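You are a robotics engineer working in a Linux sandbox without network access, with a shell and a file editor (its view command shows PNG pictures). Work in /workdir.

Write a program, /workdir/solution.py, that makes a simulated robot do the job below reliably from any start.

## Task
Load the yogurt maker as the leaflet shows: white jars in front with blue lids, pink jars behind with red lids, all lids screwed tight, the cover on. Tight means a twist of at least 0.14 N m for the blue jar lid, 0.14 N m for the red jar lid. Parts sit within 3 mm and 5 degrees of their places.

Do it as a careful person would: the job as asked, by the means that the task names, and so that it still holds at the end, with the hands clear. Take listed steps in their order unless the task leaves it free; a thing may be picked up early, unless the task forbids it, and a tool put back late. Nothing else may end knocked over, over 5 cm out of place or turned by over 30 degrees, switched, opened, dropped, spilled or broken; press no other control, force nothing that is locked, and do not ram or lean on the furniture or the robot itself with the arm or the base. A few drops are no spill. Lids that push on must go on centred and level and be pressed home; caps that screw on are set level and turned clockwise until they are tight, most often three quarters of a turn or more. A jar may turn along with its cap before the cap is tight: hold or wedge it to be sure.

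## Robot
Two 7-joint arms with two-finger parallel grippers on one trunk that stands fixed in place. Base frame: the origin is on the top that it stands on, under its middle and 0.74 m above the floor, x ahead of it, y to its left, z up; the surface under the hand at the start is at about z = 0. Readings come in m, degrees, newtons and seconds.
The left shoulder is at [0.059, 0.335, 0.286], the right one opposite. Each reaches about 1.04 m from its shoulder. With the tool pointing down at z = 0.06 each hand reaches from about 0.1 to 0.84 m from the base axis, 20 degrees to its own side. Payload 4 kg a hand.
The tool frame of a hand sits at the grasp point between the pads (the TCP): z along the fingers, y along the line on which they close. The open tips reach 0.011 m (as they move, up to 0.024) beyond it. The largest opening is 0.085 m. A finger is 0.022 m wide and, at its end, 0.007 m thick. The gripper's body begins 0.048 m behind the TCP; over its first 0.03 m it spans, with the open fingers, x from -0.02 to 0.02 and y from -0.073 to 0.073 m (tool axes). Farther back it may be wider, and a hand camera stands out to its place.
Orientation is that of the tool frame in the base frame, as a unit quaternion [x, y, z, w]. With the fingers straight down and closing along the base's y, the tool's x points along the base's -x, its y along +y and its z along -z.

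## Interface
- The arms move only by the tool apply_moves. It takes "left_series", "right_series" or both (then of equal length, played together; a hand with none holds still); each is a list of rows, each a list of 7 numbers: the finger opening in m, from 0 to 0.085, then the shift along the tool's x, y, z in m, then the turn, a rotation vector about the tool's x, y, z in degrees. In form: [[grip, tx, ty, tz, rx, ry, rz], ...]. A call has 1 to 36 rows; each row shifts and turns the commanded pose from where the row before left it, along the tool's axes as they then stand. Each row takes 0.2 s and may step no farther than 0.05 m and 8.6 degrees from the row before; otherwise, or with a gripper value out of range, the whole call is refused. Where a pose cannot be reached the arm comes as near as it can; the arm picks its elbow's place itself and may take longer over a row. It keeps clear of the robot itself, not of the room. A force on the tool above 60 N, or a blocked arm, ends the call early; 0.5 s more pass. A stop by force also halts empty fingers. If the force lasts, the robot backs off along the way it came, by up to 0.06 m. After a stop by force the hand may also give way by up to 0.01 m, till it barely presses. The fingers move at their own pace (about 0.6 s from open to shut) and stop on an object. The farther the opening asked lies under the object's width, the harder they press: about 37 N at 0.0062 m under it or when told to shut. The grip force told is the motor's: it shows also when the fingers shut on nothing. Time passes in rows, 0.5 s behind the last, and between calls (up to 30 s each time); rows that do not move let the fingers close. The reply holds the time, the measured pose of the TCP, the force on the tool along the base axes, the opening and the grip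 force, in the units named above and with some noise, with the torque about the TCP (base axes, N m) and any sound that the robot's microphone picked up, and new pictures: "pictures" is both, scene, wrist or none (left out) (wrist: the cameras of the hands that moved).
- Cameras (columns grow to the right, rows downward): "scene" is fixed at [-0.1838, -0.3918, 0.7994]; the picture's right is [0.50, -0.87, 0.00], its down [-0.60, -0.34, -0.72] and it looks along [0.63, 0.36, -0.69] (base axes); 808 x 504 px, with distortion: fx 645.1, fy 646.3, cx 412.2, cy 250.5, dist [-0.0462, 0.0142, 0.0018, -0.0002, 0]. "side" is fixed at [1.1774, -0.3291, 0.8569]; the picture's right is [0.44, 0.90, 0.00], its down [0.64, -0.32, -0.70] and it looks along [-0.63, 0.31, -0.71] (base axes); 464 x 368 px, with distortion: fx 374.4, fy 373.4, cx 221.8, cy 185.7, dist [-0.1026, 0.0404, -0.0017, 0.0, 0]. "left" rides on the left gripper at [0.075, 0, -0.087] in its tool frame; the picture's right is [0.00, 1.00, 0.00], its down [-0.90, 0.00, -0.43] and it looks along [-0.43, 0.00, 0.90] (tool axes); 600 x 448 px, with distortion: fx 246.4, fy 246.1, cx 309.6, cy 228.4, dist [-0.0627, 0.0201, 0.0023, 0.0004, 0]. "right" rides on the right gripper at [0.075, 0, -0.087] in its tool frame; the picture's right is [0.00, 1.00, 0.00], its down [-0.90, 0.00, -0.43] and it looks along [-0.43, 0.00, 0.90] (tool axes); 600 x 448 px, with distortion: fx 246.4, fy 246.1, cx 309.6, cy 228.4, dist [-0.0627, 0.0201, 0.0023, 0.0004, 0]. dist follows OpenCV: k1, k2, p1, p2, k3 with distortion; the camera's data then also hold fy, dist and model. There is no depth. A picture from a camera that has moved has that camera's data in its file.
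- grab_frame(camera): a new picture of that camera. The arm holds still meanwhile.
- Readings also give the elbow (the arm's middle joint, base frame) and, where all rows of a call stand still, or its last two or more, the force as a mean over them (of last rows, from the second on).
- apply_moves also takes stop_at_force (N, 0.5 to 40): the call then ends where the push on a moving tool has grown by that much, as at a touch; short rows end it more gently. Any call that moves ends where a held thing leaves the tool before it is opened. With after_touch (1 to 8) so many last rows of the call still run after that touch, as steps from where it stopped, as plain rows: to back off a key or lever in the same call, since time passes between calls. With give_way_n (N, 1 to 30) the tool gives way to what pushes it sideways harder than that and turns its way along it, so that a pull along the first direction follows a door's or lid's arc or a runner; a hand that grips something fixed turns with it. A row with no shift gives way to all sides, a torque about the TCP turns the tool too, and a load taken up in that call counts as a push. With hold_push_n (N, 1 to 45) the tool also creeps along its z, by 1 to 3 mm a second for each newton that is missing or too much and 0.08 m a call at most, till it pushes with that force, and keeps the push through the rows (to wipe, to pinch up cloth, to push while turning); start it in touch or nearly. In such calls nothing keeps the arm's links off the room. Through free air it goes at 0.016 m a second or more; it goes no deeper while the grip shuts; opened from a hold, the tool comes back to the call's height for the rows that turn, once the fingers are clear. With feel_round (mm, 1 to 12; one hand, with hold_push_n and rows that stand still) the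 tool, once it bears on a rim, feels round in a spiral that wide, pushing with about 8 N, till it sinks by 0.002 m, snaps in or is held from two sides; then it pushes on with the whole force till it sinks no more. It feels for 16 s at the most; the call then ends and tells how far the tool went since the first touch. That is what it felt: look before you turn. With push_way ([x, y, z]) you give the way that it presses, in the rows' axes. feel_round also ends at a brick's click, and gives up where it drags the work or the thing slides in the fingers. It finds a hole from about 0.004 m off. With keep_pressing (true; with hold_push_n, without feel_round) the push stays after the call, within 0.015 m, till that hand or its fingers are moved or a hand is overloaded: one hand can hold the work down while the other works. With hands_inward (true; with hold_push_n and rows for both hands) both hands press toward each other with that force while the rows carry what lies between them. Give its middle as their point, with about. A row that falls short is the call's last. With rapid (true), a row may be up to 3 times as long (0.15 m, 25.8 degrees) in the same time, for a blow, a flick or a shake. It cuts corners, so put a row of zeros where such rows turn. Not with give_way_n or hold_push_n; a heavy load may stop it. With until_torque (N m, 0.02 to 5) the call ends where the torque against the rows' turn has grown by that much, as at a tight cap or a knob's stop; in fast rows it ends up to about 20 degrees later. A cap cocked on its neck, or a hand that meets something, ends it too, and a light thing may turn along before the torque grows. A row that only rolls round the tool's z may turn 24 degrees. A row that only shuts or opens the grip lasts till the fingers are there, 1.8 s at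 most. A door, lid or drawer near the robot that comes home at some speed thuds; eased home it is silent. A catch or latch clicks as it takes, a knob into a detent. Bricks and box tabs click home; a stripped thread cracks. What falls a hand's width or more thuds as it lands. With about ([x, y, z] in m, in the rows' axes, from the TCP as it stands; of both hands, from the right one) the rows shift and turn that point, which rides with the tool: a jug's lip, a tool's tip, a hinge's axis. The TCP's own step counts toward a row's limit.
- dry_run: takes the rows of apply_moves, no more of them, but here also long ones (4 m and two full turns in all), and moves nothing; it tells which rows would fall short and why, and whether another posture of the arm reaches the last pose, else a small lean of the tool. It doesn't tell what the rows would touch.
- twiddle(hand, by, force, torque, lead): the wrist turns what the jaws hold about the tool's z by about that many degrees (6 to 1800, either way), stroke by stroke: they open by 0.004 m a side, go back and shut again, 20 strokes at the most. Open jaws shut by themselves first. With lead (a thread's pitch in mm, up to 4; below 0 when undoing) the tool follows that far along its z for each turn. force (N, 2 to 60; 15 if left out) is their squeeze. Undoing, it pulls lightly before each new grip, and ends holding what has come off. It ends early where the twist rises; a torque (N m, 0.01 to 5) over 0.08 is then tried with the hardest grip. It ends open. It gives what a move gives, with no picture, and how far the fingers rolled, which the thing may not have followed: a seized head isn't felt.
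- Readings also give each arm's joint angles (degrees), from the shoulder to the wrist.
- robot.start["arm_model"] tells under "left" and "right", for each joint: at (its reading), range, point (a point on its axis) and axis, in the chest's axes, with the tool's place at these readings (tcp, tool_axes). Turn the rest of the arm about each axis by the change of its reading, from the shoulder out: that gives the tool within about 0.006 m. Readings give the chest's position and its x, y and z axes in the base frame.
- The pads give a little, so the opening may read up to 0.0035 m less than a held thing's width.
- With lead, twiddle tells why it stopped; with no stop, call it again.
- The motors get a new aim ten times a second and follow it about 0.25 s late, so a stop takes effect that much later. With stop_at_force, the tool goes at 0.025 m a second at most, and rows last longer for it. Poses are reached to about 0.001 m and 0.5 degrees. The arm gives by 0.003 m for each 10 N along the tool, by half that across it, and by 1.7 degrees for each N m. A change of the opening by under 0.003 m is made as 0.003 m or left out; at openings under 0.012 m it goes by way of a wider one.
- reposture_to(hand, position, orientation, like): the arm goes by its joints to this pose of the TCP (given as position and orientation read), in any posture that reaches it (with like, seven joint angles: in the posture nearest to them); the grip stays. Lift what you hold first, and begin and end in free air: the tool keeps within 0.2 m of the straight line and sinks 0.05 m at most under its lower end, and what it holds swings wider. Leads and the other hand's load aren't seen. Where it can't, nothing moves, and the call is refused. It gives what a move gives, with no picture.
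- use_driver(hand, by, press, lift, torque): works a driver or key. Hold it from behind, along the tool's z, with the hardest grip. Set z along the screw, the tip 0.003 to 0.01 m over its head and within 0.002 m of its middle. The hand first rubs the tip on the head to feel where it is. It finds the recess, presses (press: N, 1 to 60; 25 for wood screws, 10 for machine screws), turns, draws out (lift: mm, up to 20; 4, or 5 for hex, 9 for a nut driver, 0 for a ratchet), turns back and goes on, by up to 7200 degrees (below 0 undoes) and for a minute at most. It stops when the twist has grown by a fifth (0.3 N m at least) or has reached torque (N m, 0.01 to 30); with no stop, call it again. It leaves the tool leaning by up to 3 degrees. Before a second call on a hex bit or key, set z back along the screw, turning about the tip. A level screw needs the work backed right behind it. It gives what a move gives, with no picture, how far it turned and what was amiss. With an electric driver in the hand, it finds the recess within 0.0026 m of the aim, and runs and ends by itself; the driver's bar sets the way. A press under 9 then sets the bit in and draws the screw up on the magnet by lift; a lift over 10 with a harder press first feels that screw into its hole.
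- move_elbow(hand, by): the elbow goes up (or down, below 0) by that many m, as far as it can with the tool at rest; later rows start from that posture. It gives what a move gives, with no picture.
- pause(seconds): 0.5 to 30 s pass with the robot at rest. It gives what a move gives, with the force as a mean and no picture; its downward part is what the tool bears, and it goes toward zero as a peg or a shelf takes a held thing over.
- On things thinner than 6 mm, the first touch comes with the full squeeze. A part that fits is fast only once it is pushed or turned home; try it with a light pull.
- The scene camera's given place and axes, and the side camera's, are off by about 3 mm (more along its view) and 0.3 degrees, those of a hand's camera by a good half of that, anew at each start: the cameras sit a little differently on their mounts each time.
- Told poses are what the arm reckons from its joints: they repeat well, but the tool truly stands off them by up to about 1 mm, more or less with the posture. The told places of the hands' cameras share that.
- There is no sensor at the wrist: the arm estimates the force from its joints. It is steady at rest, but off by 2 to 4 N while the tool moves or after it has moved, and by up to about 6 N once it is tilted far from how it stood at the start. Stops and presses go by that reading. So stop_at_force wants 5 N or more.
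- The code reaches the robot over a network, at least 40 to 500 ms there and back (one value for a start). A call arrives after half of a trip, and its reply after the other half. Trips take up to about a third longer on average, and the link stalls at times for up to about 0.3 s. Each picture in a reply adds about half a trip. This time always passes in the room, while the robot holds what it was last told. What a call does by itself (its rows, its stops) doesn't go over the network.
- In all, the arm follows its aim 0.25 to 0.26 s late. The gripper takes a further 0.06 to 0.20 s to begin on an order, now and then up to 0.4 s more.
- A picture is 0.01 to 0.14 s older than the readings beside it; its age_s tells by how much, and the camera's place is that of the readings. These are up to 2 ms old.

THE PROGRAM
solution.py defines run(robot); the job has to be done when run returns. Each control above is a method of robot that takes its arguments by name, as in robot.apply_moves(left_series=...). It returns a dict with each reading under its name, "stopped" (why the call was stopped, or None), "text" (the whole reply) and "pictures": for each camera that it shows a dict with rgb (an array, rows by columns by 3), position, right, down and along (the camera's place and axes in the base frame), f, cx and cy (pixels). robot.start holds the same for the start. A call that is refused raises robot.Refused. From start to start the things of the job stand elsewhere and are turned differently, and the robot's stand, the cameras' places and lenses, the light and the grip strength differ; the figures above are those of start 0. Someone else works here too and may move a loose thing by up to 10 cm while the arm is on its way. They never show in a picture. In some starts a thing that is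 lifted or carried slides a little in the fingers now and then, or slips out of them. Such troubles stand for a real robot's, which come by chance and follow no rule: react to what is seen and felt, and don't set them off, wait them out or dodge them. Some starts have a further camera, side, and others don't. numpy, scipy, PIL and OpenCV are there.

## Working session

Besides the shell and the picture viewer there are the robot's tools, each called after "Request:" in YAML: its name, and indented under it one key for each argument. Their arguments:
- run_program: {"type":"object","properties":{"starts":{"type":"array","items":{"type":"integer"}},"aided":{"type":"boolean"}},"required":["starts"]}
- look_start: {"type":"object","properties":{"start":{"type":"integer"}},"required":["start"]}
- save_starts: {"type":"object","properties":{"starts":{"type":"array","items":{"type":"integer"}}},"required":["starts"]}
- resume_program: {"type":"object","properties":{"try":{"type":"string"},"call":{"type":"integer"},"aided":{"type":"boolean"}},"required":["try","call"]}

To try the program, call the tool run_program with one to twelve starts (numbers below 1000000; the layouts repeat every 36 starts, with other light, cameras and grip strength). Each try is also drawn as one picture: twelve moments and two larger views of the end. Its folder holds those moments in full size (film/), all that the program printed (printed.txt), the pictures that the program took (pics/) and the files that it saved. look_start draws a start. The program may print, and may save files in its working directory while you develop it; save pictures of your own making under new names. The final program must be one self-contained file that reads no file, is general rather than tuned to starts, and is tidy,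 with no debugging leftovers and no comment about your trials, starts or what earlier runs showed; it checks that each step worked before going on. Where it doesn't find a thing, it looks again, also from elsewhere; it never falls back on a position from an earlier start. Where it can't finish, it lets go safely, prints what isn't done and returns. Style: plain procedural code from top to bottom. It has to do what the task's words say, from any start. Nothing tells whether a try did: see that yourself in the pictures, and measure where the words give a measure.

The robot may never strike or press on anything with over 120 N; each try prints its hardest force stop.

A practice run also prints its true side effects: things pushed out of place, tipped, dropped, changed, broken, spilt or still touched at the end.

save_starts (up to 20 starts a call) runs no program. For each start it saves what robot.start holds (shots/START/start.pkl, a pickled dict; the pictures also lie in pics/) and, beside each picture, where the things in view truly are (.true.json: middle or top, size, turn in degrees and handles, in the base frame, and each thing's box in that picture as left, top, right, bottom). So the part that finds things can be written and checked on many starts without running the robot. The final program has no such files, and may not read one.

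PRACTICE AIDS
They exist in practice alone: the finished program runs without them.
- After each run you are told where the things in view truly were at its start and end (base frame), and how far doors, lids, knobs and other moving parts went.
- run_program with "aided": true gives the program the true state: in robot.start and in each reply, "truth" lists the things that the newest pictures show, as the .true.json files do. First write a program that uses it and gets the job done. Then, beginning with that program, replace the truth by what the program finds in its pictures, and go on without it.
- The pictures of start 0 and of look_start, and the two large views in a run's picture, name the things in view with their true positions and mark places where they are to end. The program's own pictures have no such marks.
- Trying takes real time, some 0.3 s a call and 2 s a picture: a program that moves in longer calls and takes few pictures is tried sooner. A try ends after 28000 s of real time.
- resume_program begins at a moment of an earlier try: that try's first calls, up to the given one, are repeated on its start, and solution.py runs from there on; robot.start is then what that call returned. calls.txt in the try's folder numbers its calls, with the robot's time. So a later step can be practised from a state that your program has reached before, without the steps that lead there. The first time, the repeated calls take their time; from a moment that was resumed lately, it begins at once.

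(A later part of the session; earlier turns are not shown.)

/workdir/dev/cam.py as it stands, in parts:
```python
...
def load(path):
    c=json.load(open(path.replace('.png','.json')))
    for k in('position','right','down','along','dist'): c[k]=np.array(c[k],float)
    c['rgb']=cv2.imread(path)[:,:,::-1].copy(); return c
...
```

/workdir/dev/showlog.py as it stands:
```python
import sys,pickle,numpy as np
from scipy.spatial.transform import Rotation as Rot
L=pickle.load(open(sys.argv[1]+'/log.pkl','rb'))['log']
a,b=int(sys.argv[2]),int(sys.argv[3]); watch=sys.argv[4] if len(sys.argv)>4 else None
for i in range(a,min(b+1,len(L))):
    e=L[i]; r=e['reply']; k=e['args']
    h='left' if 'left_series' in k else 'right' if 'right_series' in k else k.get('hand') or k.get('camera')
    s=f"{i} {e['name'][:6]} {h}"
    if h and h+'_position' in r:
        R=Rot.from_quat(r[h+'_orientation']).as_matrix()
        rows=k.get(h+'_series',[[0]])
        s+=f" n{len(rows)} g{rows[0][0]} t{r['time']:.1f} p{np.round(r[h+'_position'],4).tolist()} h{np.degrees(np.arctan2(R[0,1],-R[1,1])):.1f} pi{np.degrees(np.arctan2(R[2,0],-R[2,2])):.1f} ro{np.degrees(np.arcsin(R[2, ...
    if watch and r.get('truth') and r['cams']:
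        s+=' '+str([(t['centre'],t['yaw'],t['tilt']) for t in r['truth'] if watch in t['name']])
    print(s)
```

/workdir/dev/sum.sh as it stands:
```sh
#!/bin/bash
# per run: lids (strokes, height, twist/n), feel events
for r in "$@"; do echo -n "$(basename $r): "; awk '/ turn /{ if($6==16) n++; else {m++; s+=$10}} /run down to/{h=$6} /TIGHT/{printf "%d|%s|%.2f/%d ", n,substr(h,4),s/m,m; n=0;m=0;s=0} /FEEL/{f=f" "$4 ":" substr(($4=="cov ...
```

Request:
run_program:
  starts: [5,6,9,11,13,15,16,25,31,33,34,18]
  aided: true

```text
start 5: the program ran to its end; ended at 1234 s after 560 calls; force stops 0; side effects: none; picture: runs/031_start5/film.png
truly, at the start (base frame, m): yogurt maker base middle [0.622, 0.061, 0.027], turned -1.0 degrees; white yogurt jar middle [0.422, -0.003, 0.033], turned 3.0 degrees; white yogurt jar middle [0.286, 0.148, 0.033], turned 9.0 degrees; white yogurt jar middle [0.236, -0.068, 0.033], turned -17.0 degrees; pink yogurt jar middle [0.371, 0.141, 0.033], turned -14.0 degrees; pink yogurt jar middle [0.371, -0.138, 0.033], turned -5.0 degrees; pink yogurt jar middle [0.329, -0.006, 0.033], turned 25.0 degrees; clear cover middle [0.925, 0.077, 0.039], turned -6.0 degrees; blue jar lid middle [0.467, -0.152, 0.007], turned -173.0 degrees; blue jar lid middle [0.672, -0.076, 0.007], turned 0.0 degrees; blue jar lid middle [0.74, -0.192, 0.007], turned 1.0 degrees; red jar lid middle [0.587, -0.132, 0.007], turned 5.0 degrees; red jar lid middle [0.796, -0.087, 0.007], turned 26.0 degrees; red jar lid middle [0.923, -0.128, 0.007], turned -35.0 degrees; yogurt maker leaflet middle [0.707, 0.299, 0.133], turned 1.0 degrees
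truly, at the end (base frame, m): yogurt maker base middle [0.622, 0.062, 0.027], turned -1.0 degrees; white yogurt jar middle [0.622, 0.025, 0.051], turned 107.0 degrees; white yogurt jar middle [0.698, 0.024, 0.051], turned 82.0 degrees; white yogurt jar middle [0.545, 0.025, 0.051], turned 132.0 degrees; pink yogurt jar middle [0.546, 0.101, 0.051], turned -148.0 degrees; pink yogurt jar middle [0.699, 0.1, 0.051], turned 176.0 degrees; pink yogurt jar middle [0.623, 0.101, 0.051], turned 146.0 degrees; clear cover middle [0.621, 0.062, 0.085], turned -1.0 degrees; blue jar lid middle [0.622, 0.025, 0.079], turned -172.0 degrees; blue jar lid middle [0.545, 0.025, 0.079], turned 17.0 degrees; blue jar lid middle [0.698, 0.024, 0.079], turned 23.0 degrees; red jar lid middle [0.699, 0.1, 0.079], turned 76.0 degrees; red jar lid middle [0.623, 0.101, 0.079], turned 72.0 degrees; red jar lid middle [0.546, 0.101, 0.079], turned 95.0 degrees
[479 t1046] not felt to rest foot 0.0989

start 6: the program ran to its end; ended at 1361 s after 596 calls; force stops 0; side effects: none; picture: runs/031_start6/film.png
truly, at the start (base frame, m): yogurt maker base middle [0.494, 0.08, 0.027], turned -1.0 degrees; white yogurt jar middle [0.312, -0.053, 0.033], turned -16.0 degrees; white yogurt jar middle [0.243, 0.159, 0.033], turned -12.0 degrees; white yogurt jar middle [0.124, -0.055, 0.033], turned 8.0 degrees; pink yogurt jar middle [0.285, 0.068, 0.033], turned -10.0 degrees; pink yogurt jar middle [0.208, -0.047, 0.033], turned -14.0 degrees; pink yogurt jar middle [0.096, 0.134, 0.033], turned 5.0 degrees; clear cover middle [0.815, 0.081, 0.039], turned -14.0 degrees; blue jar lid middle [0.388, -0.1, 0.007], turned 1.0 degrees; blue jar lid middle [0.556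, -0.091, 0.007], turned 8.0 degrees; blue jar lid middle [0.719, -0.113, 0.007], turned -10.0 degrees; red jar lid middle [0.47, -0.107, 0.007], turned -32.0 degrees; red jar lid middle [0.587, -0.171, 0.007], turned 87.0 degrees; red jar lid middle [0.811, -0.129, 0.007], turned -7.0 degrees; yogurt maker leaflet middle [0.593, 0.333, 0.133], turned 3.0 degrees
truly, at the end (base frame, m): yogurt maker base middle [0.494, 0.08, 0.027], turned -1.0 degrees; white yogurt jar middle [0.494, 0.043, 0.051], turned -146.0 degrees; white yogurt jar middle [0.57, 0.042, 0.051], turned 105.0 degrees; white yogurt jar middle [0.417, 0.044, 0.051], turned 160.0 degrees; pink yogurt jar middle [0.57, 0.117, 0.051], turned 124.0 degrees; pink yogurt jar middle [0.418, 0.12, 0.051], turned 86.0 degrees; pink yogurt jar middle [0.494, 0.119, 0.051], turned 102.0 degrees; clear cover middle [0.495, 0.08, 0.085], turned -1.0 degrees; blue jar lid middle [0.57, 0.042, 0.079], turned 22.0 degrees; blue jar lid middle [0.494, 0.043, 0.079], turned 164.0 degrees; blue jar lid middle [0.417, 0.044, 0.079], turned 82.0 degrees; red jar lid middle [0.57, 0.117, 0.079], turned 78.0 degrees; red jar lid middle [0.494, 0.119, 0.079], turned 160.0 degrees; red jar lid middle [0.418, 0.12, 0.079], turned 49.0 degrees
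A red lid is down on its jar, but its twist read only 0.13 N m.

start 9: the program ran to its end; ended at 1239 s after 566 calls; force stops 0; side effects: none; picture: runs/031_start9/film.png
truly, at the start (base frame, m): yogurt maker base middle [0.598, 0.082, 0.027], turned -1.0 degrees; white yogurt jar middle [0.393, -0.012, 0.033], turned 8.0 degrees; white yogurt jar middle [0.402, 0.18, 0.033], turned 30.0 degrees; white yogurt jar middle [0.34, -0.104, 0.033], turned 17.0 degrees; pink yogurt jar middle [0.414, 0.086, 0.033], turned -3.0 degrees; pink yogurt jar middle [0.316, 0.01, 0.033], turned -8.0 degrees; pink yogurt jar middle [0.266, 0.181, 0.033], turned -10.0 degrees; clear cover middle [0.911, 0.062, 0.039], turned 2.0 degrees; blue jar lid middle [0.475, -0.092, 0.007], turned -12.0 degrees; blue jar lid middle [0.66, -0.13, 0.007], turned -4.0 degrees; blue jar lid middle [0.816, -0.089, 0.007], turned 2.0 degrees; red jar lid middle [0.574, -0.159, 0.007], turned 163.0 degrees; red jar lid middle [0.741, -0.068, 0.007], turned 3.0 degrees; red jar lid middle [0.928, -0.113, 0.007], turned 135.0 degrees; yogurt maker leaflet middle [0.684, 0.33, 0.133], turned 0.0 degrees
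truly, at the end (base frame, m): yogurt maker base middle [0.598, 0.082, 0.027], turned -1.0 degrees; white yogurt jar middle [0.597, 0.045, 0.051], turned 117.0 degrees; white yogurt jar middle [0.52, 0.046, 0.051], turned 130.0 degrees; white yogurt jar middle [0.673, 0.044, 0.051], turned 138.0 degrees; pink yogurt jar middle [0.599, 0.121, 0.051], turned 116.0 degrees; pink yogurt jar middle [0.675, 0.12, 0.051], turned 165.0 degrees; pink yogurt jar middle [0.522, 0.122, 0.051], turned 42.0 degrees; clear cover middle [0.6, 0.082, 0.085], turned -1.0 degrees; blue jar lid middle [0.673, 0.044, 0.079], turned 36.0 degrees; blue jar lid middle [0.597, 0.045, 0.079], turned 58.0 degrees; blue jar lid middle [0.52, 0.046, 0.079], turned 56.0 degrees; red jar lid middle [0.675, 0.12, 0.079], turned -144.0 degrees; red jar lid middle [0.599, 0.121, 0.079], turned 32.0 degrees; red jar lid middle [0.522, 0.122, 0.079], turned 165.0 degrees

start 11: the program ran to its end; ended at 1144 s after 591 calls; force stops 0; side effects: none; picture: runs/031_start11/film.png
truly, at the start (base frame, m): yogurt maker base middle [0.583, 0.05, 0.027], turned 1.0 degrees; white yogurt jar middle [0.386, 0.003, 0.033], turned 4.0 degrees; white yogurt jar middle [0.345, 0.18, 0.033], turned 16.0 degrees; white yogurt jar middle [0.224, -0.086, 0.033], turned -4.0 degrees; pink yogurt jar middle [0.364, 0.097, 0.033], turned 4.0 degrees; pink yogurt jar middle [0.29, -0.005, 0.033], turned -12.0 degrees; pink yogurt jar middle [0.188, 0.023, 0.033], turned 33.0 degrees; clear cover middle [0.901, 0.076, 0.039], turned 11.0 degrees; blue jar lid middle [0.487, -0.134, 0.007], turned 29.0 degrees; blue jar lid middle [0.651, -0.132, 0.007], turned -10.0 degrees; blue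 jar lid middle [0.834, -0.078, 0.007], turned -99.0 degrees; red jar lid middle [0.574, -0.1, 0.007], turned 0.0 degrees; red jar lid middle [0.752, -0.112, 0.007], turned 1.0 degrees; red jar lid middle [0.893, -0.191, 0.007], turned -15.0 degrees; yogurt maker leaflet middle [0.648, 0.322, 0.133], turned -6.0 degrees
truly, at the end (base frame, m): yogurt maker base middle [0.584, 0.05, 0.027], turned 1.0 degrees; white yogurt jar middle [0.661, 0.015, 0.051], turned 157.0 degrees; white yogurt jar middle [0.508, 0.011, 0.051], turned 77.0 degrees; white yogurt jar middle [0.583, 0.012, 0.051], turned 95.0 degrees; pink yogurt jar middle [0.659, 0.091, 0.051], turned 153.0 degrees; pink yogurt jar middle [0.582, 0.088, 0.051], turned 125.0 degrees; pink yogurt jar middle [0.506, 0.086, 0.051], turned 180.0 degrees; clear cover middle [0.582, 0.051, 0.085], turned 1.0 degrees; blue jar lid middle [0.661, 0.015, 0.079], turned 53.0 degrees; blue jar lid middle [0.583, 0.012, 0.079], turned -13.0 degrees; blue jar lid middle [0.508, 0.011, 0.079], turned -113.0 degrees; red jar lid middle [0.659, 0.091, 0.079], turned 74.0 degrees; red jar lid middle [0.582, 0.088, 0.079], turned 51.0 degrees; red jar lid middle [0.506, 0.086, 0.079], turned 12.0 degrees

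start 13: the program ran to its end; ended at 1192 s after 562 calls; force stops 0; side effects: none; picture: runs/031_start13/film.png
truly, at the start (base frame, m): yogurt maker base middle [0.55, 0.085, 0.027], turned -2.0 degrees; white yogurt jar middle [0.351, -0.111, 0.033], turned -10.0 degrees; white yogurt jar middle [0.335, 0.166, 0.033], turned -22.0 degrees; white yogurt jar middle [0.182, -0.034, 0.033], turned 34.0 degrees; pink yogurt jar middle [0.35, 0.028, 0.033], turned 24.0 degrees; pink yogurt jar middle [0.267, -0.026, 0.033], turned 1.0 degrees; pink yogurt jar middle [0.163, 0.052, 0.033], turned -2.0 degrees; clear cover middle [0.836, 0.088, 0.039], turned -6.0 degrees; blue jar lid middle [0.442, -0.133, 0.007], turned -6.0 degrees; blue jar lid middle [0.603, -0.076, 0.007], turned -4.0 degrees; blue jar lid middle [0.67, -0.205, 0.007], turned -67.0 degrees; red jar lid middle [0.526, -0.079, 0.007], turned 2.0 degrees; red jar lid middle [0.678, -0.1, 0.007], turned 176.0 degrees; red jar lid middle [0.797, -0.198, 0.007], turned 14.0 degrees; yogurt maker leaflet middle [0.582, 0.322, 0.133], turned -2.0 degrees
truly, at the end (base frame, m): yogurt maker base middle [0.551, 0.085, 0.027], turned -2.0 degrees; white yogurt jar middle [0.624, 0.045, 0.051], turned 142.0 degrees; white yogurt jar middle [0.473, 0.05, 0.051], turned 52.0 degrees; white yogurt jar middle [0.548, 0.047, 0.051], turned 127.0 degrees; pink yogurt jar middle [0.628, 0.121, 0.051], turned 160.0 degrees; pink yogurt jar middle [0.552, 0.124, 0.051], turned 122.0 degrees; pink yogurt jar middle [0.475, 0.126, 0.051], turned -172.0 degrees; clear cover middle [0.549, 0.086, 0.085], turned -2.0 degrees; blue jar lid middle [0.548, 0.047, 0.079], turned 5.0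 degrees; blue jar lid middle [0.473, 0.05, 0.079], turned -35.0 degrees; blue jar lid middle [0.624, 0.045, 0.079], turned -24.0 degrees; red jar lid middle [0.552, 0.124, 0.079], turned 115.0 degrees; red jar lid middle [0.628, 0.121, 0.079], turned -119.0 degrees; red jar lid middle [0.475, 0.126, 0.079], turned 35.0 degrees
[221 t470] STOP stopped in row 3 (right hand): the held thing left the tool; the commanded pose is now the measured one
[221 t471] no travel right [ 0.474  0.123  0.13  35.559 15.   ]
[221 t471] PUT False red lid 3 off [ 280.4 -255.1] yaw 13.8
[234 t491] search 6 []

start 15: the program ran to its end; ended at 50 s after 25 calls; force stops 0; side effects: none; picture: runs/031_start15/film.png
truly, at the start (base frame, m): yogurt maker base middle [0.537, 0.035, 0.027], turned 4.0 degrees; white yogurt jar middle [0.337, -0.102, 0.033], turned 5.0 degrees; white yogurt jar middle [0.24, 0.134, 0.033], turned 1.0 degrees; white yogurt jar middle [0.186, -0.202, 0.033], turned -13.0 degrees; pink yogurt jar middle [0.312, 0.029, 0.033], turned 16.0 degrees; pink yogurt jar middle [0.26, -0.066, 0.033], turned -4.0 degrees; pink yogurt jar middle [0.229, 0.031, 0.033], turned 10.0 degrees; clear cover middle [0.884, 0.038, 0.039], turned -6.0 degrees; blue jar lid middle [0.434, -0.168, 0.007], turned 0.0 degrees; blue jar lid middle [0.602, -0.183, 0.007], turned 168.0 degrees; blue jar lid middle [0.778, -0.177, 0.007], turned 154.0 degrees; red jar lid middle [0.52, -0.16, 0.007], turned 17.0 degrees; red jar lid middle [0.686, -0.129, 0.007], turned 8.0 degrees; red jar lid middle [0.88, -0.113, 0.007], turned 137.0 degrees; yogurt maker leaflet middle [0.506, 0.253, 0.133], turned 0.0 degrees
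truly, at the end (base frame, m): yogurt maker base middle [0.537, 0.035, 0.027], turned 4.0 degrees; white yogurt jar middle [0.337, -0.102, 0.033], turned 5.0 degrees; white yogurt jar middle [0.24, 0.134, 0.033], turned 1.0 degrees; white yogurt jar middle [0.186, -0.202, 0.033], turned -13.0 degrees; pink yogurt jar middle [0.312, 0.029, 0.033], turned 16.0 degrees; pink yogurt jar middle [0.26, -0.066, 0.033], turned -4.0 degrees; pink yogurt jar middle [0.229, 0.031, 0.033], turned 10.0 degrees; clear cover middle [0.884, 0.038, 0.039], turned -6.0 degrees; blue jar lid middle [0.434, -0.168, 0.007], turned 0.0 degrees; blue jar lid middle [0.602, -0.183, 0.007], turned 168.0 degrees; blue jar lid middle [0.778, -0.177, 0.007], turned 154.0 degrees; red jar lid middle [0.52, -0.16, 0.007], turned 17.0 degrees; red jar lid middle [0.686, -0.129, 0.007], turned 8.0 degrees; red jar lid middle [0.88, -0.113, 0.007], turned 137.0 degrees; yogurt maker leaflet middle [0.506, 0.253, 0.133], turned 0.0 degrees
[16 t24] STOP stopped in row 6 (left hand): the arm was blocked; the commanded pose is now the measured one
[16 t26] no travel left [ 0.4   0.31  0.5  -4.   25.  ]
[25 t47] STOP stopped in row 13 (left hand): the arm was blocked (upper arm on something outside); the commanded pose is now the measured one
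[25 t50] no travel left [ 0.4   0.31  0.5  -4.   25.  ]
Stopped: the left arm finds no way to its resting place. Not done: pink jar, pink jar, pink jar, red lid, red lid, red lid, white jar, white jar, white jar, blue lid, blue lid, blue lid, cover.

start 16: the program ran to its end; ended at 407 s after 232 calls; force stops 0; side effects: none; picture: runs/031_start16/film.png
truly, at the start (base frame, m): yogurt maker base middle [0.616, 0.07, 0.027], turned -1.0 degrees; white yogurt jar middle [0.386, -0.071, 0.033], turned 3.0 degrees; white yogurt jar middle [0.322, 0.128, 0.033], turned -21.0 degrees; white yogurt jar middle [0.235, -0.082, 0.033], turned -23.0 degrees; pink yogurt jar middle [0.43, 0.166, 0.033], turned 13.0 degrees; pink yogurt jar middle [0.326, 0.025, 0.033], turned 34.0 degrees; pink yogurt jar middle [0.199, 0.098, 0.033], turned -14.0 degrees; clear cover middle [0.929, 0.062, 0.039], turned -8.0 degrees; blue jar lid middle [0.602, -0.191, 0.007], turned -101.0 degrees; blue jar lid middle [0.674, -0.096, 0.007], turned 27.0 degrees; blue jar lid middle [0.732, -0.216, 0.007], turned 16.0 degrees; red jar lid middle [0.556, -0.083, 0.007], turned 17.0 degrees; red jar lid middle [0.785, -0.115, 0.007], turned 99.0 degrees; red jar lid middle [0.907, -0.179, 0.007], turned 24.0 degrees; yogurt maker leaflet middle [0.551, 0.329, 0.133], turned -1.0 degrees
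truly, at the end (base frame, m): yogurt maker base middle [0.616, 0.07, 0.027], turned -1.0 degrees; white yogurt jar middle [0.386, -0.071, 0.033], turned 3.0 degrees; white yogurt jar middle [0.322, 0.128, 0.033], turned -21.0 degrees; white yogurt jar middle [0.235, -0.082, 0.033], turned -23.0 degrees; pink yogurt jar middle [0.694, 0.107, 0.051], turned 50.0 degrees; pink yogurt jar middle [0.309, -0.032, 0.027], turned -17.0 degrees; pink yogurt jar middle [0.199, 0.098, 0.033], turned -14.0 degrees; clear cover middle [0.929, 0.062, 0.039], turned -8.0 degrees; blue jar lid middle [0.602, -0.191, 0.007], turned -101.0 degrees; blue jar lid middle [0.674, -0.096, 0.007], turned 27.0 degrees; blue jar lid middle [0.732, -0.216, 0.007], turned 16.0 degrees; red jar lid middle [0.556, -0.083, 0.007], turned 17.0 degrees; red jar lid middle [0.785, -0.115, 0.007], turned 99.0 degrees; red jar lid middle [0.907, -0.179, 0.007], turned 24.0 degrees; yogurt maker leaflet middle [0.551, 0.329, 0.133], turned -1.0 degrees
[48 t97] STOP stopped in row 4 (left hand): the held thing left the tool; the commanded pose is now the measured one
[49 t99] PICK False pink jar left 308 0 0.0 
[61 t114] search 6 []
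[68 t133] STOP stopped in row 6 (left hand): the held thing left the tool; the commanded pose is now the measured one
[69 t136] PICK False pink jar left 308 0 0.0 
[81 t150] search 6 []
[97 t188] confirm pink jar False q0.38 [ 0.307  -0.0254  0.    ] err [ 2.4  4.5 11. ] TILT 90
[98 t189] PICK False pink jar left 352 0 0.0759 
[115 t210] search 6 []
[117 t219] confirm pink jar False q0.33 [ 0.3079 -0.0257  0.    ] err [ 2.5  4.6 11. ] TILT 90
[118 t220] PICK False pink jar left 352 0 0.0759 
[130 t233] search 6 []
[132 t243] confirm pink jar False q0.30 [ 0.3064 -0.0261  0.    ] err [ 2.2  5.  11. ] TILT 90
[133 t244] PICK False pink jar left 345 0 0.0759 
[145 t259] search 6 []
[147 t269] confirm pink jar False q0.35 [ 0.3074 -0.0253  0.    ] err [ 2.6  4.9 11. ] TILT 90
[148 t271] PICK False pink jar left 352 0 0.0759 
[163 t290] search 6 []
[165 t299] confirm pink jar False q0.38 [ 0.3075 -0.0256  0.    ] err [ 2.7  4.8 11. ] TILT 90
[166 t300] PICK False pink jar left 352 0 0.0759 
[180 t318] search 6 []
[182 t328] confirm pink jar False q0.38 [ 0.3074 -0.0256  0.    ] err [ 3.2  4.9 11. ] TILT 90
[183 t330] PICK False pink jar left 352 0 0.0759 
[197 t347] search 6 []
[199 t358] confirm pink jar False q0.35 [ 0.3076 -0.0253  0.    ] err [ 2.8  5.4 11. ] TILT 90
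[200 t359] PICK False pink jar left 352 0 0.0759 
[215 t378] search 6 []
[217 t388] confirm pink jar False q0.35 [ 0.3076 -0.0257  0.    ] err [ 2.7  4.7 11. ] TILT 90
[218 t389] PICK False pink jar left 352 0 0.0759 
[232 t406] search 6 []
Stopped: no pink jar could be brought to its place. Not done: pink jar, pink jar, red lid, red lid, red lid, white jar, white jar, white jar, blue lid, blue lid, blue lid, cover.

start 25: the program ran to its end; ended at 1321 s after 594 calls; force stops 0; side effects: none; picture: runs/031_start25/film.png
truly, at the start (base frame, m): yogurt maker base middle [0.396, -0.091, 0.027], turned -55.0 degrees; white yogurt jar middle [0.162, -0.032, 0.033], turned -45.0 degrees; white yogurt jar middle [0.255, 0.205, 0.033], turned -48.0 degrees; white yogurt jar middle [0.069, -0.088, 0.033], turned -67.0 degrees; pink yogurt jar middle [0.28, 0.072, 0.033], turned -56.0 degrees; pink yogurt jar middle [0.131, 0.056, 0.033], turned -58.0 degrees; pink yogurt jar middle [0.067, 0.126, 0.033], turned -7.0 degrees; clear cover middle [0.634, -0.328, 0.039], turned -48.0 degrees; blue jar lid middle [0.193, -0.142, 0.007], turned -40.0 degrees; blue jar lid middle [0.318, -0.255, 0.007], turned -45.0 degrees; blue jar lid middle [0.457, -0.377, 0.007], turned 144.0 degrees; red jar lid middle [0.257, -0.194, 0.007], turned -53.0 degrees; red jar lid middle [0.378, -0.336, 0.007], turned -74.0 degrees; red jar lid middle [0.405, -0.461, 0.007], turned -48.0 degrees; yogurt maker leaflet middle [0.576, 0.091, 0.133], turned -42.0 degrees
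truly, at the end (base frame, m): yogurt maker base middle [0.396, -0.091, 0.027], turned -55.0 degrees; white yogurt jar middle [0.407, -0.175, 0.051], turned -33.0 degrees; white yogurt jar middle [0.322, -0.049, 0.051], turned -23.0 degrees; white yogurt jar middle [0.365, -0.112, 0.051], turned 41.0 degrees; pink yogurt jar middle [0.469, -0.132, 0.051], turned -16.0 degrees; pink yogurt jar middle [0.384, -0.006, 0.051], turned 94.0 degrees; pink yogurt jar middle [0.426, -0.069, 0.051], turned 52.0 degrees; clear cover middle [0.394, -0.091, 0.085], turned 125.0 degrees; blue jar lid middle [0.365, -0.112, 0.079], turned 5.0 degrees; blue jar lid middle [0.322, -0.049, 0.079], turned -3.0 degrees; blue jar lid middle [0.407, -0.175, 0.079], turned 117.0 degrees; red jar lid middle [0.384, -0.006, 0.079], turned -73.0 degrees; red jar lid middle [0.426, -0.069, 0.079], turned 56.0 degrees; red jar lid middle [0.469, -0.132, 0.079], turned -39.0 degrees
A red lid is down on its jar, but its twist read only 0.12 N m.

start 31: the program ran to its end; ended at 1350 s after 644 calls; force stops 0; side effects: none; picture: runs/031_start31/film.png
truly, at the start (base frame, m): yogurt maker base middle [0.406, -0.083, 0.027], turned -46.0 degrees; white yogurt jar middle [0.214, -0.015, 0.033], turned -45.0 degrees; white yogurt jar middle [0.316, 0.127, 0.033], turned -28.0 degrees; white yogurt jar middle [0.034, 0.113, 0.033], turned -26.0 degrees; pink yogurt jar middle [0.264, 0.061, 0.033], turned -53.0 degrees; pink yogurt jar middle [0.082, -0.054, 0.033], turned -57.0 degrees; pink yogurt jar middle [0.119, 0.063, 0.033], turned -49.0 degrees; clear cover middle [0.655, -0.319, 0.039], turned -33.0 degrees; blue jar lid middle [0.194, -0.138,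 0.007], turned -150.0 degrees; blue jar lid middle [0.309, -0.279, 0.007], turned -39.0 degrees; blue jar lid middle [0.342, -0.387, 0.007], turned 136.0 degrees; red jar lid middle [0.244, -0.205, 0.007], turned -57.0 degrees; red jar lid middle [0.42, -0.328, 0.007], turned -35.0 degrees; red jar lid middle [0.457, -0.422, 0.007], turned -113.0 degrees; yogurt maker leaflet middle [0.5, 0.164, 0.133], turned -48.0 degrees
truly, at the end (base frame, m): yogurt maker base middle [0.407, -0.084, 0.027], turned -46.0 degrees; white yogurt jar middle [0.328, -0.054, 0.051], turned -66.0 degrees; white yogurt jar middle [0.38, -0.109, 0.051], turned -3.0 degrees; white yogurt jar middle [0.433, -0.164, 0.051], turned 21.0 degrees; pink yogurt jar middle [0.487, -0.111, 0.051], turned 28.0 degrees; pink yogurt jar middle [0.381, -0.003, 0.051], turned 25.0 degrees; pink yogurt jar middle [0.433, -0.057, 0.051], turned -21.0 degrees; clear cover middle [0.408, -0.085, 0.085], turned -46.0 degrees; blue jar lid middle [0.433, -0.164, 0.079], turned -143.0 degrees; blue jar lid middle [0.38, -0.109, 0.079], turned -59.0 degrees; blue jar lid middle [0.328, -0.054, 0.079], turned 101.0 degrees; red jar lid middle [0.487, -0.111, 0.079], turned 1.0 degrees; red jar lid middle [0.381, -0.003, 0.079], turned 32.0 degrees; red jar lid middle [0.433, -0.057, 0.079], turned -114.0 degrees
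A red lid is down on its jar, but its twist read only 0.12 N m.
A blue lid is down on its jar, but its twist read only 0.12 N m.

start 33: the program ran to its end; ended at 1357 s after 592 calls; force stops 0; side effects: none; picture: runs/031_start33/film.png
truly, at the start (base frame, m): yogurt maker base middle [0.596, 0.089, 0.027], turned -4.0 degrees; white yogurt jar middle [0.397, -0.077, 0.033], turned -12.0 degrees; white yogurt jar middle [0.306, 0.096, 0.033], turned 18.0 degrees; white yogurt jar middle [0.197, -0.051, 0.033], turned 29.0 degrees; pink yogurt jar middle [0.393, 0.124, 0.033], turned -11.0 degrees; pink yogurt jar middle [0.307, -0.06, 0.033], turned 4.0 degrees; pink yogurt jar middle [0.203, 0.14, 0.033], turned -23.0 degrees; clear cover middle [0.92, 0.094, 0.039], turned 9.0 degrees; blue jar lid middle [0.491, -0.108, 0.007], turned 175.0 degrees; blue jar lid middle [0.668, -0.131, 0.007], turned 16.0 degrees; blue jar lid middle [0.819, -0.079, 0.007], turned -9.0 degrees; red jar lid middle [0.579, -0.082, 0.007], turned -10.0 degrees; red jar lid middle [0.745, -0.095, 0.007], turned 0.0 degrees; red jar lid middle [0.946, -0.11, 0.007], turned 6.0 degrees; yogurt maker leaflet middle [0.675, 0.313, 0.133], turned 0.0 degrees
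truly, at the end (base frame, m): yogurt maker base middle [0.597, 0.09, 0.027], turned -4.0 degrees; white yogurt jar middle [0.669, 0.047, 0.051], turned 89.0 degrees; white yogurt jar middle [0.517, 0.058, 0.051], turned 96.0 degrees; white yogurt jar middle [0.593, 0.052, 0.051], turned 133.0 degrees; pink yogurt jar middle [0.599, 0.129, 0.051], turned 138.0 degrees; pink yogurt jar middle [0.675, 0.123, 0.051], turned -151.0 degrees; pink yogurt jar middle [0.523, 0.133, 0.051], turned 91.0 degrees; clear cover middle [0.597, 0.089, 0.085], turned -5.0 degrees; blue jar lid middle [0.669, 0.047, 0.079], turned -147.0 degrees; blue jar lid middle [0.593, 0.052, 0.079], turned 39.0 degrees; blue jar lid middle [0.517, 0.058, 0.079], turned 19.0 degrees; red jar lid middle [0.675, 0.123, 0.079], turned 113.0 degrees; red jar lid middle [0.599, 0.129, 0.079], turned 22.0 degrees; red jar lid middle [0.523, 0.133, 0.079], turned 114.0 degrees; yogurt maker leaflet middle [0.675, 0.313, 0.133], turned 0.0 degrees
[340 t790] confirm white jar False q0.00 [0.3074 0.0956 0.    ] err [-84.6  18.6   0. ]
[341 t792] PICK False white jar left 315 0 0.0756 
[355 t814] search 6 []
[592 t1357] no travel left [ 0.4   0.31  0.5  -4.   25.  ]

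start 34: the program ran to its end; ended at 983 s after 451 calls; force stops 0; side effects: none; picture: runs/031_start34/film.png
truly, at the start (base frame, m): yogurt maker base middle [0.43, -0.247, 0.027], turned -89.0 degrees; white yogurt jar middle [0.313, -0.044, 0.033], turned -88.0 degrees; white yogurt jar middle [0.503, 0.051, 0.033], turned -69.0 degrees; white yogurt jar middle [0.217, 0.066, 0.033], turned -55.0 degrees; pink yogurt jar middle [0.462, -0.045, 0.033], turned -94.0 degrees; pink yogurt jar middle [0.206, -0.044, 0.033], turned -119.0 degrees; pink yogurt jar middle [0.379, 0.109, 0.033], turned -124.0 degrees; clear cover middle [0.453, -0.584, 0.039], turned -86.0 degrees; blue jar lid middle [0.286, -0.148, 0.007], turned -94.0 degrees; blue jar lid middle [0.259, -0.309, 0.007], turned 166.0 degrees; blue jar lid middle [0.16, -0.36, 0.007], turned -58.0 degrees; red jar lid middle [0.257, -0.221, 0.007], turned -88.0 degrees; red jar lid middle [0.275, -0.425, 0.007], turned -28.0 degrees; red jar lid middle [0.168, -0.541, 0.007], turned -113.0 degrees; yogurt maker leaflet middle [0.681, -0.261, 0.133], turned -89.0 degrees
truly, at the end (base frame, m): yogurt maker base middle [0.431, -0.247, 0.027], turned -89.0 degrees; white yogurt jar middle [0.377, -0.023, 0.027], turned -71.0 degrees; white yogurt jar middle [0.395, -0.324, 0.051], turned -106.0 degrees; white yogurt jar middle [0.392, -0.249, 0.051], turned -84.0 degrees; pink yogurt jar middle [0.468, -0.246, 0.051], turned -13.0 degrees; pink yogurt jar middle [0.466, -0.17, 0.051], turned -10.0 degrees; pink yogurt jar middle [0.469, -0.322, 0.051], turned -81.0 degrees; clear cover middle [0.453, -0.584, 0.039], turned -86.0 degrees; blue jar lid middle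 [0.286, -0.148, 0.007], turned -94.0 degrees; blue jar lid middle [0.259, -0.309, 0.007], turned 166.0 degrees; blue jar lid middle [0.16, -0.36, 0.007], turned -58.0 degrees; red jar lid middle [0.468, -0.246, 0.079], turned -15.0 degrees; red jar lid middle [0.466, -0.17, 0.079], turned 19.0 degrees; red jar lid middle [0.469, -0.322, 0.079], turned -93.0 degrees
[315 t713] STOP stopped in row 6 (right hand): the held thing left the tool; the commanded pose is now the measured one
[316 t717] PICK False white jar right 52 0 0.0 
[330 t738] search 6 []
[333 t750] confirm white jar False q0.40 [ 0.3685 -0.0239  0.    ] err [-5.9  0.6  8. ] TILT 90
[334 t752] PICK False white jar right 45 0 0.0766 
[347 t770] search 6 []
[350 t783] confirm white jar False q0.42 [ 0.369  -0.0234  0.    ] err [-5.2 -0.2  8. ] TILT 90
[351 t784] PICK False white jar right 45 0 0.0766 
[364 t804] search 6 []
[367 t817] confirm white jar False q0.45 [ 0.3695 -0.0237  0.    ] err [-5.2 -0.   8. ] TILT 90
[368 t820] PICK False white jar right 45 0 0.0766 
[381 t839] search 6 []
[384 t852] confirm white jar False q0.42 [ 0.3705 -0.023   0.    ] err [-5.4 -0.1  8. ] TILT 90
[385 t855] PICK False white jar right 45 0 0.0766 
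[400 t880] search 6 []
[403 t892] confirm white jar False q0.38 [ 0.3685 -0.0239  0.    ] err [-5.1  0.5  8. ] TILT 90
[404 t894] PICK False white jar right 45 0 0.0766 
[417 t913] search 6 []
[420 t926] confirm white jar False q0.42 [ 0.3693 -0.0237  0.    ] err [-4.3 -1.2  8. ] TILT 90
[421 t928] PICK False white jar right 45 0 0.0766 
[434 t947] search 6 []
[437 t960] confirm white jar False q0.40 [ 0.3698 -0.0237  0.    ] err [-5.3  0.1  8. ] TILT 90
[438 t963] PICK False white jar right 45 0 0.0766 
[451 t982] search 6 []
Stopped: no white jar could be brought to its place. Not done: white jar, blue lid, blue lid, blue lid, cover.

start 18: the program ran to its end; ended at 1084 s after 553 calls; force stops 0; side effects: none; picture: runs/031_start18/film.png
truly, at the start (base frame, m): yogurt maker base middle [0.428, 0.013, 0.027], turned -1.0 degrees; white yogurt jar middle [0.247, -0.053, 0.033], turned -3.0 degrees; white yogurt jar middle [0.181, 0.11, 0.033], turned -4.0 degrees; white yogurt jar middle [0.167, -0.188, 0.033], turned 12.0 degrees; pink yogurt jar middle [0.248, 0.032, 0.033], turned -5.0 degrees; pink yogurt jar middle [0.16, -0.003, 0.033], turned -22.0 degrees; pink yogurt jar middle [0.052, -0.115, 0.033], turned 39.0 degrees; clear cover middle [0.804, 0.006, 0.039], turned -168.0 degrees; blue jar lid middle [0.43, -0.243, 0.007], turned 102.0 degrees; blue jar lid middle [0.511, -0.148, 0.007], turned 5.0 degrees; blue jar lid middle [0.619, -0.238, 0.007], turned 27.0 degrees; red jar lid middle [0.35, -0.151, 0.007], turned 20.0 degrees; red jar lid middle [0.616, -0.024, 0.007], turned -85.0 degrees; red jar lid middle [0.701, -0.156, 0.007], turned 0.0 degrees; yogurt maker leaflet middle [0.455, 0.259, 0.133],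 turned -2.0 degrees
truly, at the end (base frame, m): yogurt maker base middle [0.429, 0.013, 0.027], turned -1.0 degrees; white yogurt jar middle [0.428, -0.024, 0.051], turned 115.0 degrees; white yogurt jar middle [0.505, -0.025, 0.051], turned 129.0 degrees; white yogurt jar middle [0.351, -0.023, 0.051], turned 111.0 degrees; pink yogurt jar middle [0.352, 0.052, 0.051], turned 109.0 degrees; pink yogurt jar middle [0.506, 0.051, 0.051], turned 108.0 degrees; pink yogurt jar middle [0.429, 0.052, 0.051], turned -148.0 degrees; clear cover middle [0.43, 0.012, 0.085], turned 179.0 degrees; blue jar lid middle [0.428, -0.024, 0.079], turned 116.0 degrees; blue jar lid middle [0.505, -0.025, 0.079], turned 63.0 degrees; blue jar lid middle [0.351, -0.023, 0.079], turned 68.0 degrees; red jar lid middle [0.506, 0.051, 0.079], turned 121.0 degrees; red jar lid middle [0.429, 0.052, 0.079], turned -69.0 degrees; red jar lid middle [0.352, 0.052, 0.079], turned -6.0 degrees; yogurt maker leaflet middle [0.455, 0.259, 0.133], turned -2.0 degrees
[16 t24] STOP stopped in row 6 (left hand): the arm was blocked (upper arm on something outside); the commanded pose is now the measured one
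[16 t26] no travel left [ 0.4   0.31  0.5  -4.   25.  ]
```

```bash
cd /workdir; dev/sum.sh runs/031_*; python3 dev/showlog.py runs/031_start15 10 25 | cut -c1-200; python3 dev/showlog.py runs/031_start18 13 19 | cut -c1-200
```

```text
031_start11: 3|723|0.15/4 3|725|0.15/10 3|725|0.18/3 3|721|0.23/3 3|726|0.21/3 3|723|0.28/3  feel red:771 red:771 cover:452
031_start13: 3|720|0.24/3 3|720|0.18/3 3|721|0.28/3 3|721|0.17/3 3|720|0.18/4 3|721|0.19/3  feel blue:766 cover:458
031_start15:  feel
031_start16:  feel
031_start18: 3|719|0.17/3 3|719|0.24/3 3|728|0.27/3 3|720|0.22/3 3|718|0.19/3 3|724|0.19/3  feel blue:760
031_start25: 3|720|0.15/3 3|718|0.12/10 3|719|0.26/3 3|722|0.15/3 3|718|0.21/3 3|719|0.17/3  feel cover:448
031_start31: 3|719|0.12/10 3|729|0.15/6 3|730|0.23/3 3|719|0.12/10 3|720|0.19/3 3|719|0.18/3  feel
031_start33: 3|723|0.15/6 3|724|0.15/3 3|735|0.25/3 3|720|0.19/3 3|732|0.20/3 3|732|0.23/3  feel blue:750
031_start34: 3|716|0.20/3 3|715|0.23/3 3|716|0.27/3  feel red:770
031_start5: 3|717|0.18/4 3|719|0.20/3 3|721|0.20/3 3|719|0.22/3 3|718|0.15/4 3|722|0.18/3  feel blue:802 blue:746 cover:454
031_start6: 3|722|0.19/3 3|720|0.13/10 3|719|0.24/3 3|719|0.14/4 4|718|0.20/3 3|719|0.19/3  feel blue:766
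031_start9: 3|717|0.17/4 3|716|0.17/3 3|720|0.14/6 3|721|0.24/3 3|720|0.20/3 3|721|0.21/3  feel red:768 blue:772
10 grab_f right
11 repost left n1 g0 t17.8 p[0.4178, 0.1192, 0.3292] h-179.8 pi0.1 ro0.1 F[0.2, 1.1, -2.5] T[-0.17, -0.03, -0.15] w0.0851  
12 apply_ left n18 g0.085 t22.0 p[0.2991, 0.0795, 0.3992] h-44.8 pi-0.0 ro-0.1 F[0.0, -0.6, -1.8] T[0.08, 0.08, -0.19] w0.0851  
13 grab_f left
14 apply_ left n6 g0.085 t23.9 p[0.4801, 0.0799, 0.4004] h-25.2 pi35.1 ro0.0 F[-0.8, -1.5, -0.7] T[0.08, -0.09, 0.07] w0.0851  
15 grab_f left
16 apply_ left n7 g0.085 t25.8 p[0.4466, 0.2253, 0.4552] h-13.3 pi29.4 ro0.2 F[-0.9, -1.9, -1.0] T[0.23, -0.26, 0.14] w0.0851  stopped in row 6 (left hand): the arm was blocked; the commanded pose 
17 repost left n1 g0 t33.6 p[0.4463, 0.2254, 0.4547] h-13.3 pi29.4 ro0.2 F[0.0, -0.9, -0.9] T[0.02, -0.16, 0.07] w0.0851  
18 apply_ left n17 g0.085 t37.6 p[0.5394, 0.0403, 0.2493] h-132.0 pi-0.1 ro0.2 F[-0.9, 0.7, -0.1] T[-0.19, -0.15, -0.14] w0.0851  
19 grab_f left
20 apply_ left n14 g0.085 t41.2 p[0.5397, 0.0397, 0.1908] h-31.6 pi-0.2 ro0.1 F[-0.5, -0.7, 0.7] T[0.07, -0.1, -0.15] w0.0851  
21 grab_f left
22 apply_ left n14 g0.085 t44.7 p[0.5404, 0.0399, 0.2502] h68.4 pi-0.0 ro0.4 F[0.0, -0.3, -1.9] T[-0.06, -0.04, -0.09] w0.0851  
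23 grab_f left
24 move_e left n1 g0 t46.6 p[0.5407, 0.04, 0.2502] h68.2 pi0.1 ro0.3 F[-0.5, -0.3, -1.5] T[0.0, 0.01, -0.03] w0.0851 {'by': 0.4} 
25 apply_ left n13 g0.085 t49.9 p[0.4048, 0.3111, 0.4861] h0.5 pi23.5 ro-0.4 F[0.1, -1.6, -0.4] T[0.17, 0.03, 0.08] w0.0851  stopped in row 13 (left hand): the arm was blocked (upper arm on somet
13 grab_f left
14 apply_ left n6 g0.085 t23.8 p[0.4801, 0.0806, 0.4005] h-25.0 pi34.9 ro0.0 F[-0.1, 0.0, 0.6] T[-0.11, -0.01, 0.11] w0.0851  
15 grab_f left
16 apply_ left n7 g0.085 t25.6 p[0.4453, 0.2235, 0.45] h-13.3 pi28.2 ro-0.7 F[0.3, 0.9, -1.3] T[-0.23, -0.08, -0.12] w0.0851  stopped in row 6 (left hand): the arm was blocked (upper arm on someth
17 repost left n1 g0 t33.9 p[0.4455, 0.2235, 0.4498] h-13.3 pi28.2 ro-0.2 F[-1.8, 1.2, 0.0] T[-0.32, -0.36, -0.02] w0.0851  
18 apply_ left n18 g0.085 t38.2 p[0.4311, 0.0137, 0.2502] h-141.0 pi0.2 ro-0.3 F[0.8, 1.0, -0.1] T[-0.11, 0.01, 0.06] w0.0851  
19 grab_f left
```

View /workdir/runs/031_start15/film.png

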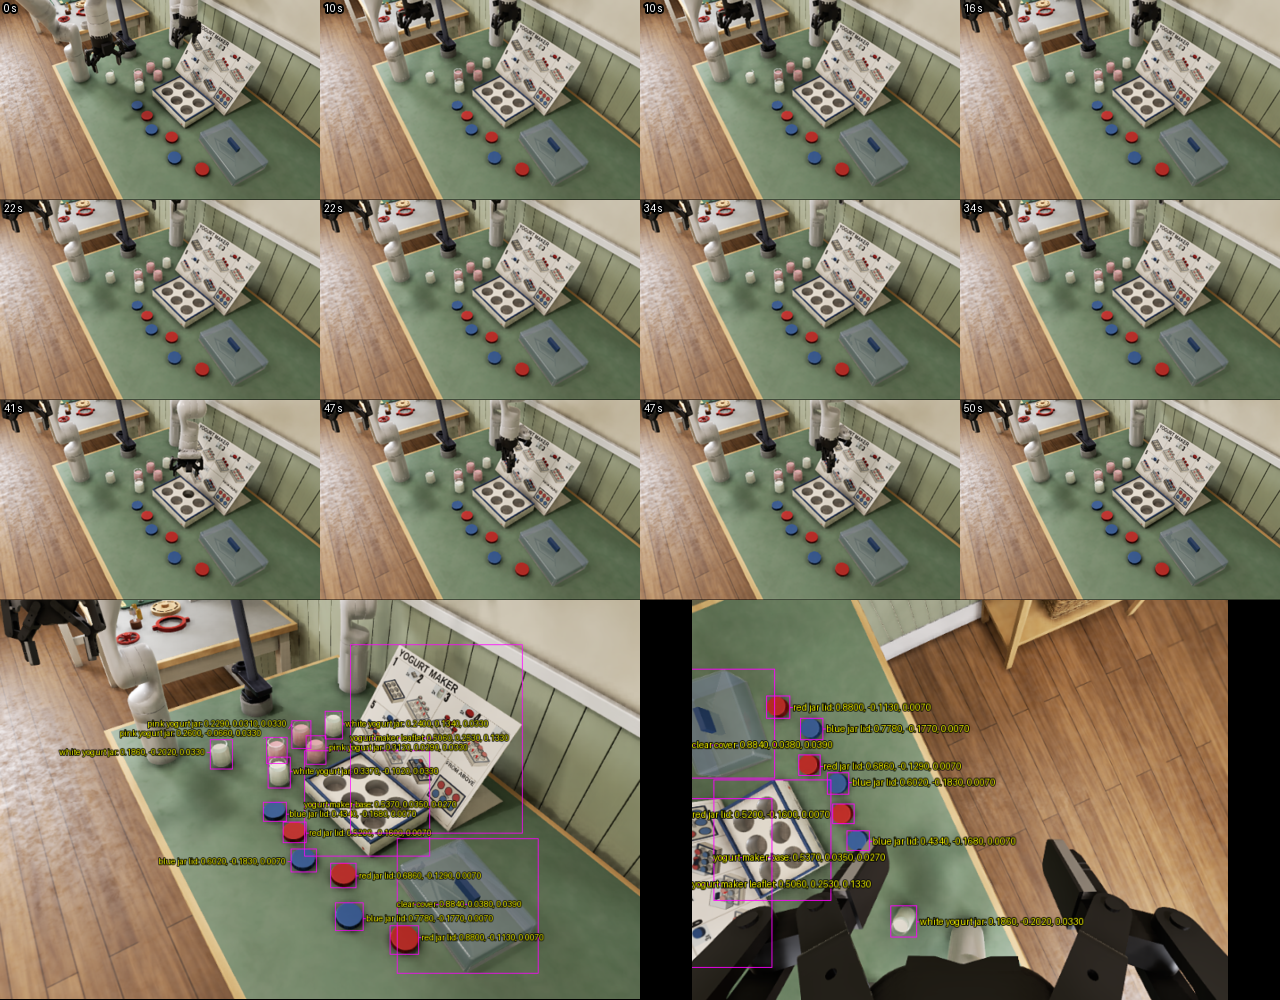

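```bash
cd /workdir; cat > dev/t17.py <<'E'
import sys,pickle,numpy as np
for run,calls in (('031_start15',(0,11,12,14,16,17,18,22,24,25)),('031_start18',(0,12,14,16,17,18))):
    L=pickle.load(open('runs/'+run+'/log.pkl','rb'))['log']
    for i in calls:
        r=L[i]['reply']; print(run,i,r['left_position'],r['left_elbow'],r['left_joint angles'],(r.get('stopped') or '')[:90])
    print([ (t['place'],t['yaw']) for t in L[-1]['things'] if t['kind']=='leaflet'])
L=pickle.load(open('runs/031_start18/log.pkl','rb'))['log']
print(max((e['reply']['left_elbow'][1],i) for i,e in enumerate(L) if 'left_elbow' in e['reply']))
print(sorted(set((round(e['reply']['left_elbow'][1],3),round(e['reply']['left_elbow'][2],2)) for i,e in enumerate(L) if 'left_elbow' in e['reply']))[-8:])
print(L[16]['reply']['text'])
E
python3 dev/t17.py; cat dev/data.py | head -60
```

```text
031_start15 0 [0.4495, 0.0995, 0.2851] [0.226, 0.307, 0.672] [10.1, 23.9, -30.7, 83.9, 12.4, 75.6, 138.1] 
031_start15 11 [0.4178, 0.1192, 0.3292] [0.156, 0.2841, 0.693] [28.6, 14.7, -2.4, 85.2, 0.7, 80.2, 148.9] 
031_start15 12 [0.2991, 0.0795, 0.3992] [0.085, 0.3102, 0.7051] [48.1, 4.4, 2.1, 85.0, -0.1, 90.7, -1.2] 
031_start15 14 [0.4801, 0.0799, 0.4004] [0.0651, 0.3332, 0.707] [40.4, 0.2, 6.8, 99.5, 6.8, 45.7, -11.7] 
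031_start15 16 [0.4466, 0.2253, 0.4552] [0.008, 0.379, 0.701] [39.0, -10.0, 18.2, 95.1, 7.0, 65.2, -8.3] stopped in row 6 (left hand): the arm was blocked; the commanded pose is now the measured 
031_start15 17 [0.4463, 0.2254, 0.4547] [-0.0009, 0.354, 0.7021] [16.4, -8.9, 0.5, 94.8, 1.3, 64.8, -2.9] 
031_start15 18 [0.5394, 0.0403, 0.2493] [0.2919, 0.2232, 0.62] [26.0, 37.6, -10.2, 64.3, 6.5, 78.8, 96.6] 
031_start15 22 [0.5404, 0.0399, 0.2502] [0.24, 0.1281, 0.608] [49.7, 39.5, 37.9, 66.0, -23.3, 81.3, -83.6] 
031_start15 24 [0.5407, 0.04, 0.2502] [0.264, 0.1789, 0.622] [37.8, 36.8, 13.2, 65.2, -7.9, 78.5, -93.8] 
031_start15 25 [0.4048, 0.3111, 0.4861] [-0.0168, 0.3771, 0.6971] [27.7, -12.5, 15.7, 88.7, 8.6, 80.4, -11.9] stopped in row 13 (left hand): the arm was blocked (upper arm on something outside); the c
[(array([0.512, 0.172, 0.   ]), 0.0)]
031_start18 0 [0.5371, 0.0797, 0.2893] [0.2949, 0.2771, 0.6307] [14.0, 35.3, -26.7, 64.0, 15.1, 83.9, 142.0] 
031_start18 12 [0.2993, 0.0802, 0.4001] [0.0831, 0.3088, 0.705] [52.1, 4.0, 6.4, 85.2, -0.1, 90.6, -0.7] 
031_start18 14 [0.4801, 0.0806, 0.4005] [0.0649, 0.3332, 0.7068] [44.4, 0.1, 10.9, 99.5, 6.7, 46.0, -11.7] 
031_start18 16 [0.4453, 0.2235, 0.45] [0.0148, 0.38, 0.7009] [43.2, -9.5, 20.8, 95.0, 8.6, 66.2, -9.8] stopped in row 6 (left hand): the arm was blocked (upper arm on something outside); the co
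031_start18 17 [0.4455, 0.2235, 0.4498] [0.005, 0.3549, 0.702] [19.2, -8.2, 2.2, 94.5, 2.3, 65.6, -3.9] 
031_start18 18 [0.4311, 0.0137, 0.2502] [0.225, 0.2309, 0.6599] [32.6, 27.4, -11.9, 82.0, 5.5, 71.0, 96.1] 
[(array([0.461, 0.169, 0.   ]), 0.0)]
(0.38, 16)
[(0.309, 0.7), (0.333, 0.71), (0.355, 0.7), (0.365, 0.7), (0.369, 0.7), (0.372, 0.7), (0.373, 0.69), (0.38, 0.7)]
time: 25.6
left_position: [0.4453, 0.2235, 0.45]
left_orientation: [0.963, -0.114, 0.243, 0.022]
left_wrist_force: [0.3, 0.9, -1.3]
left_torque: [-0.23, -0.08, -0.12]
left_grip_width: 0.0851
left_grip_force: 0.0
left_joint angles: [43.2, -9.5, 20.8, 95.0, 8.6, 66.2, -9.8]
left_elbow: [0.0148, 0.38, 0.7009]
right_position: [0.3692, -0.48, 0.4998]
right_orientation: [0.953, -0.213, 0.211, 0.046]
right_wrist_force: [0.9, 1.1, 0.3]
right_torque: [-0.01, 0.17, -0.02]
right_grip_width: 0.0851
right_grip_force: 0.1
right_joint angles: [0.8, -13.8, 18.3, 87.3, 7.3, 81.0, -6.8]
right_elbow: [-0.0379, -0.3368, 0.6951]
left joints allow a turn about the tool's z of: [240.0, -170.0]
the left upper arm leant on something, up to 53 N
chest position: [0.0, -0.0001, 0.2858]
chest axes: [[1.0, 0.0001, 0.0], [-0.0001, 1.0, 0.0003], [0.0, -0.0003, 1.0]]
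hardest press of base, trunk or arm so far: 50 N
stops so far: 1
stopped in row 6 (left hand): the arm was blocked (upper arm on something outside); the commanded pose is now the measured one
import json,pickle,glob,os,numpy as np,cv2
KINDS = {"yogurt maker base": "base", "white yogurt jar": "white jar", "pink yogurt jar": "pink jar",
         "blue jar lid": "blue lid", "red jar lid": "red lid", "clear cover": "cover", "yogurt maker leaflet": "leaflet"}
def things(T):
    out=_things(T)
    for t in out:
        if t["kind"]=="leaflet":
            a=np.radians(t["yaw"]); t["place"]=t["place"]-.096*np.array([-np.sin(a),np.cos(a),0])
    return out
def _things(T): return [dict(kind=KINDS[t["name"]], place=np.r_[t["centre"][:2], t["foot_top_z"][0]], yaw=float(t["yaw"]), well=None, tilt=t["tilt"]) for t in T if t["name"] in KINDS]
def shots(run):
    """yield (index, hand, picture dict with rgb, last reading with poses, truth things, held)"""
    D=pickle.load(open(run+'/log.pkl','rb')); last=None
    files={h:sorted(glob.glob(f'{run}/pics/*_{h}.png')) for h in('left','right')}
    for i,e in enumerate(D['log']):
        r=e['reply']
        if 'left_position' in r: last=r
        for h in('right','left'):
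            if h in r['cams'] and files[h]:
                f=files[h].pop(0); assert np.allclose(json.load(open(f[:-3]+'json'))['position'],r['cams'][h]['position'],atol=1e-3)
                yield i,h,dict(r['cams'][h],file=f,rgb=cv2.imread(f)[:,:,::-1].copy()),last,things(r.get('truth') or []),e['held']
def start(run):
    D=pickle.load(open(run+'/log.pkl','rb')); return dict(D['log'][0]['reply'],arm_model=D['arm_model'])
```

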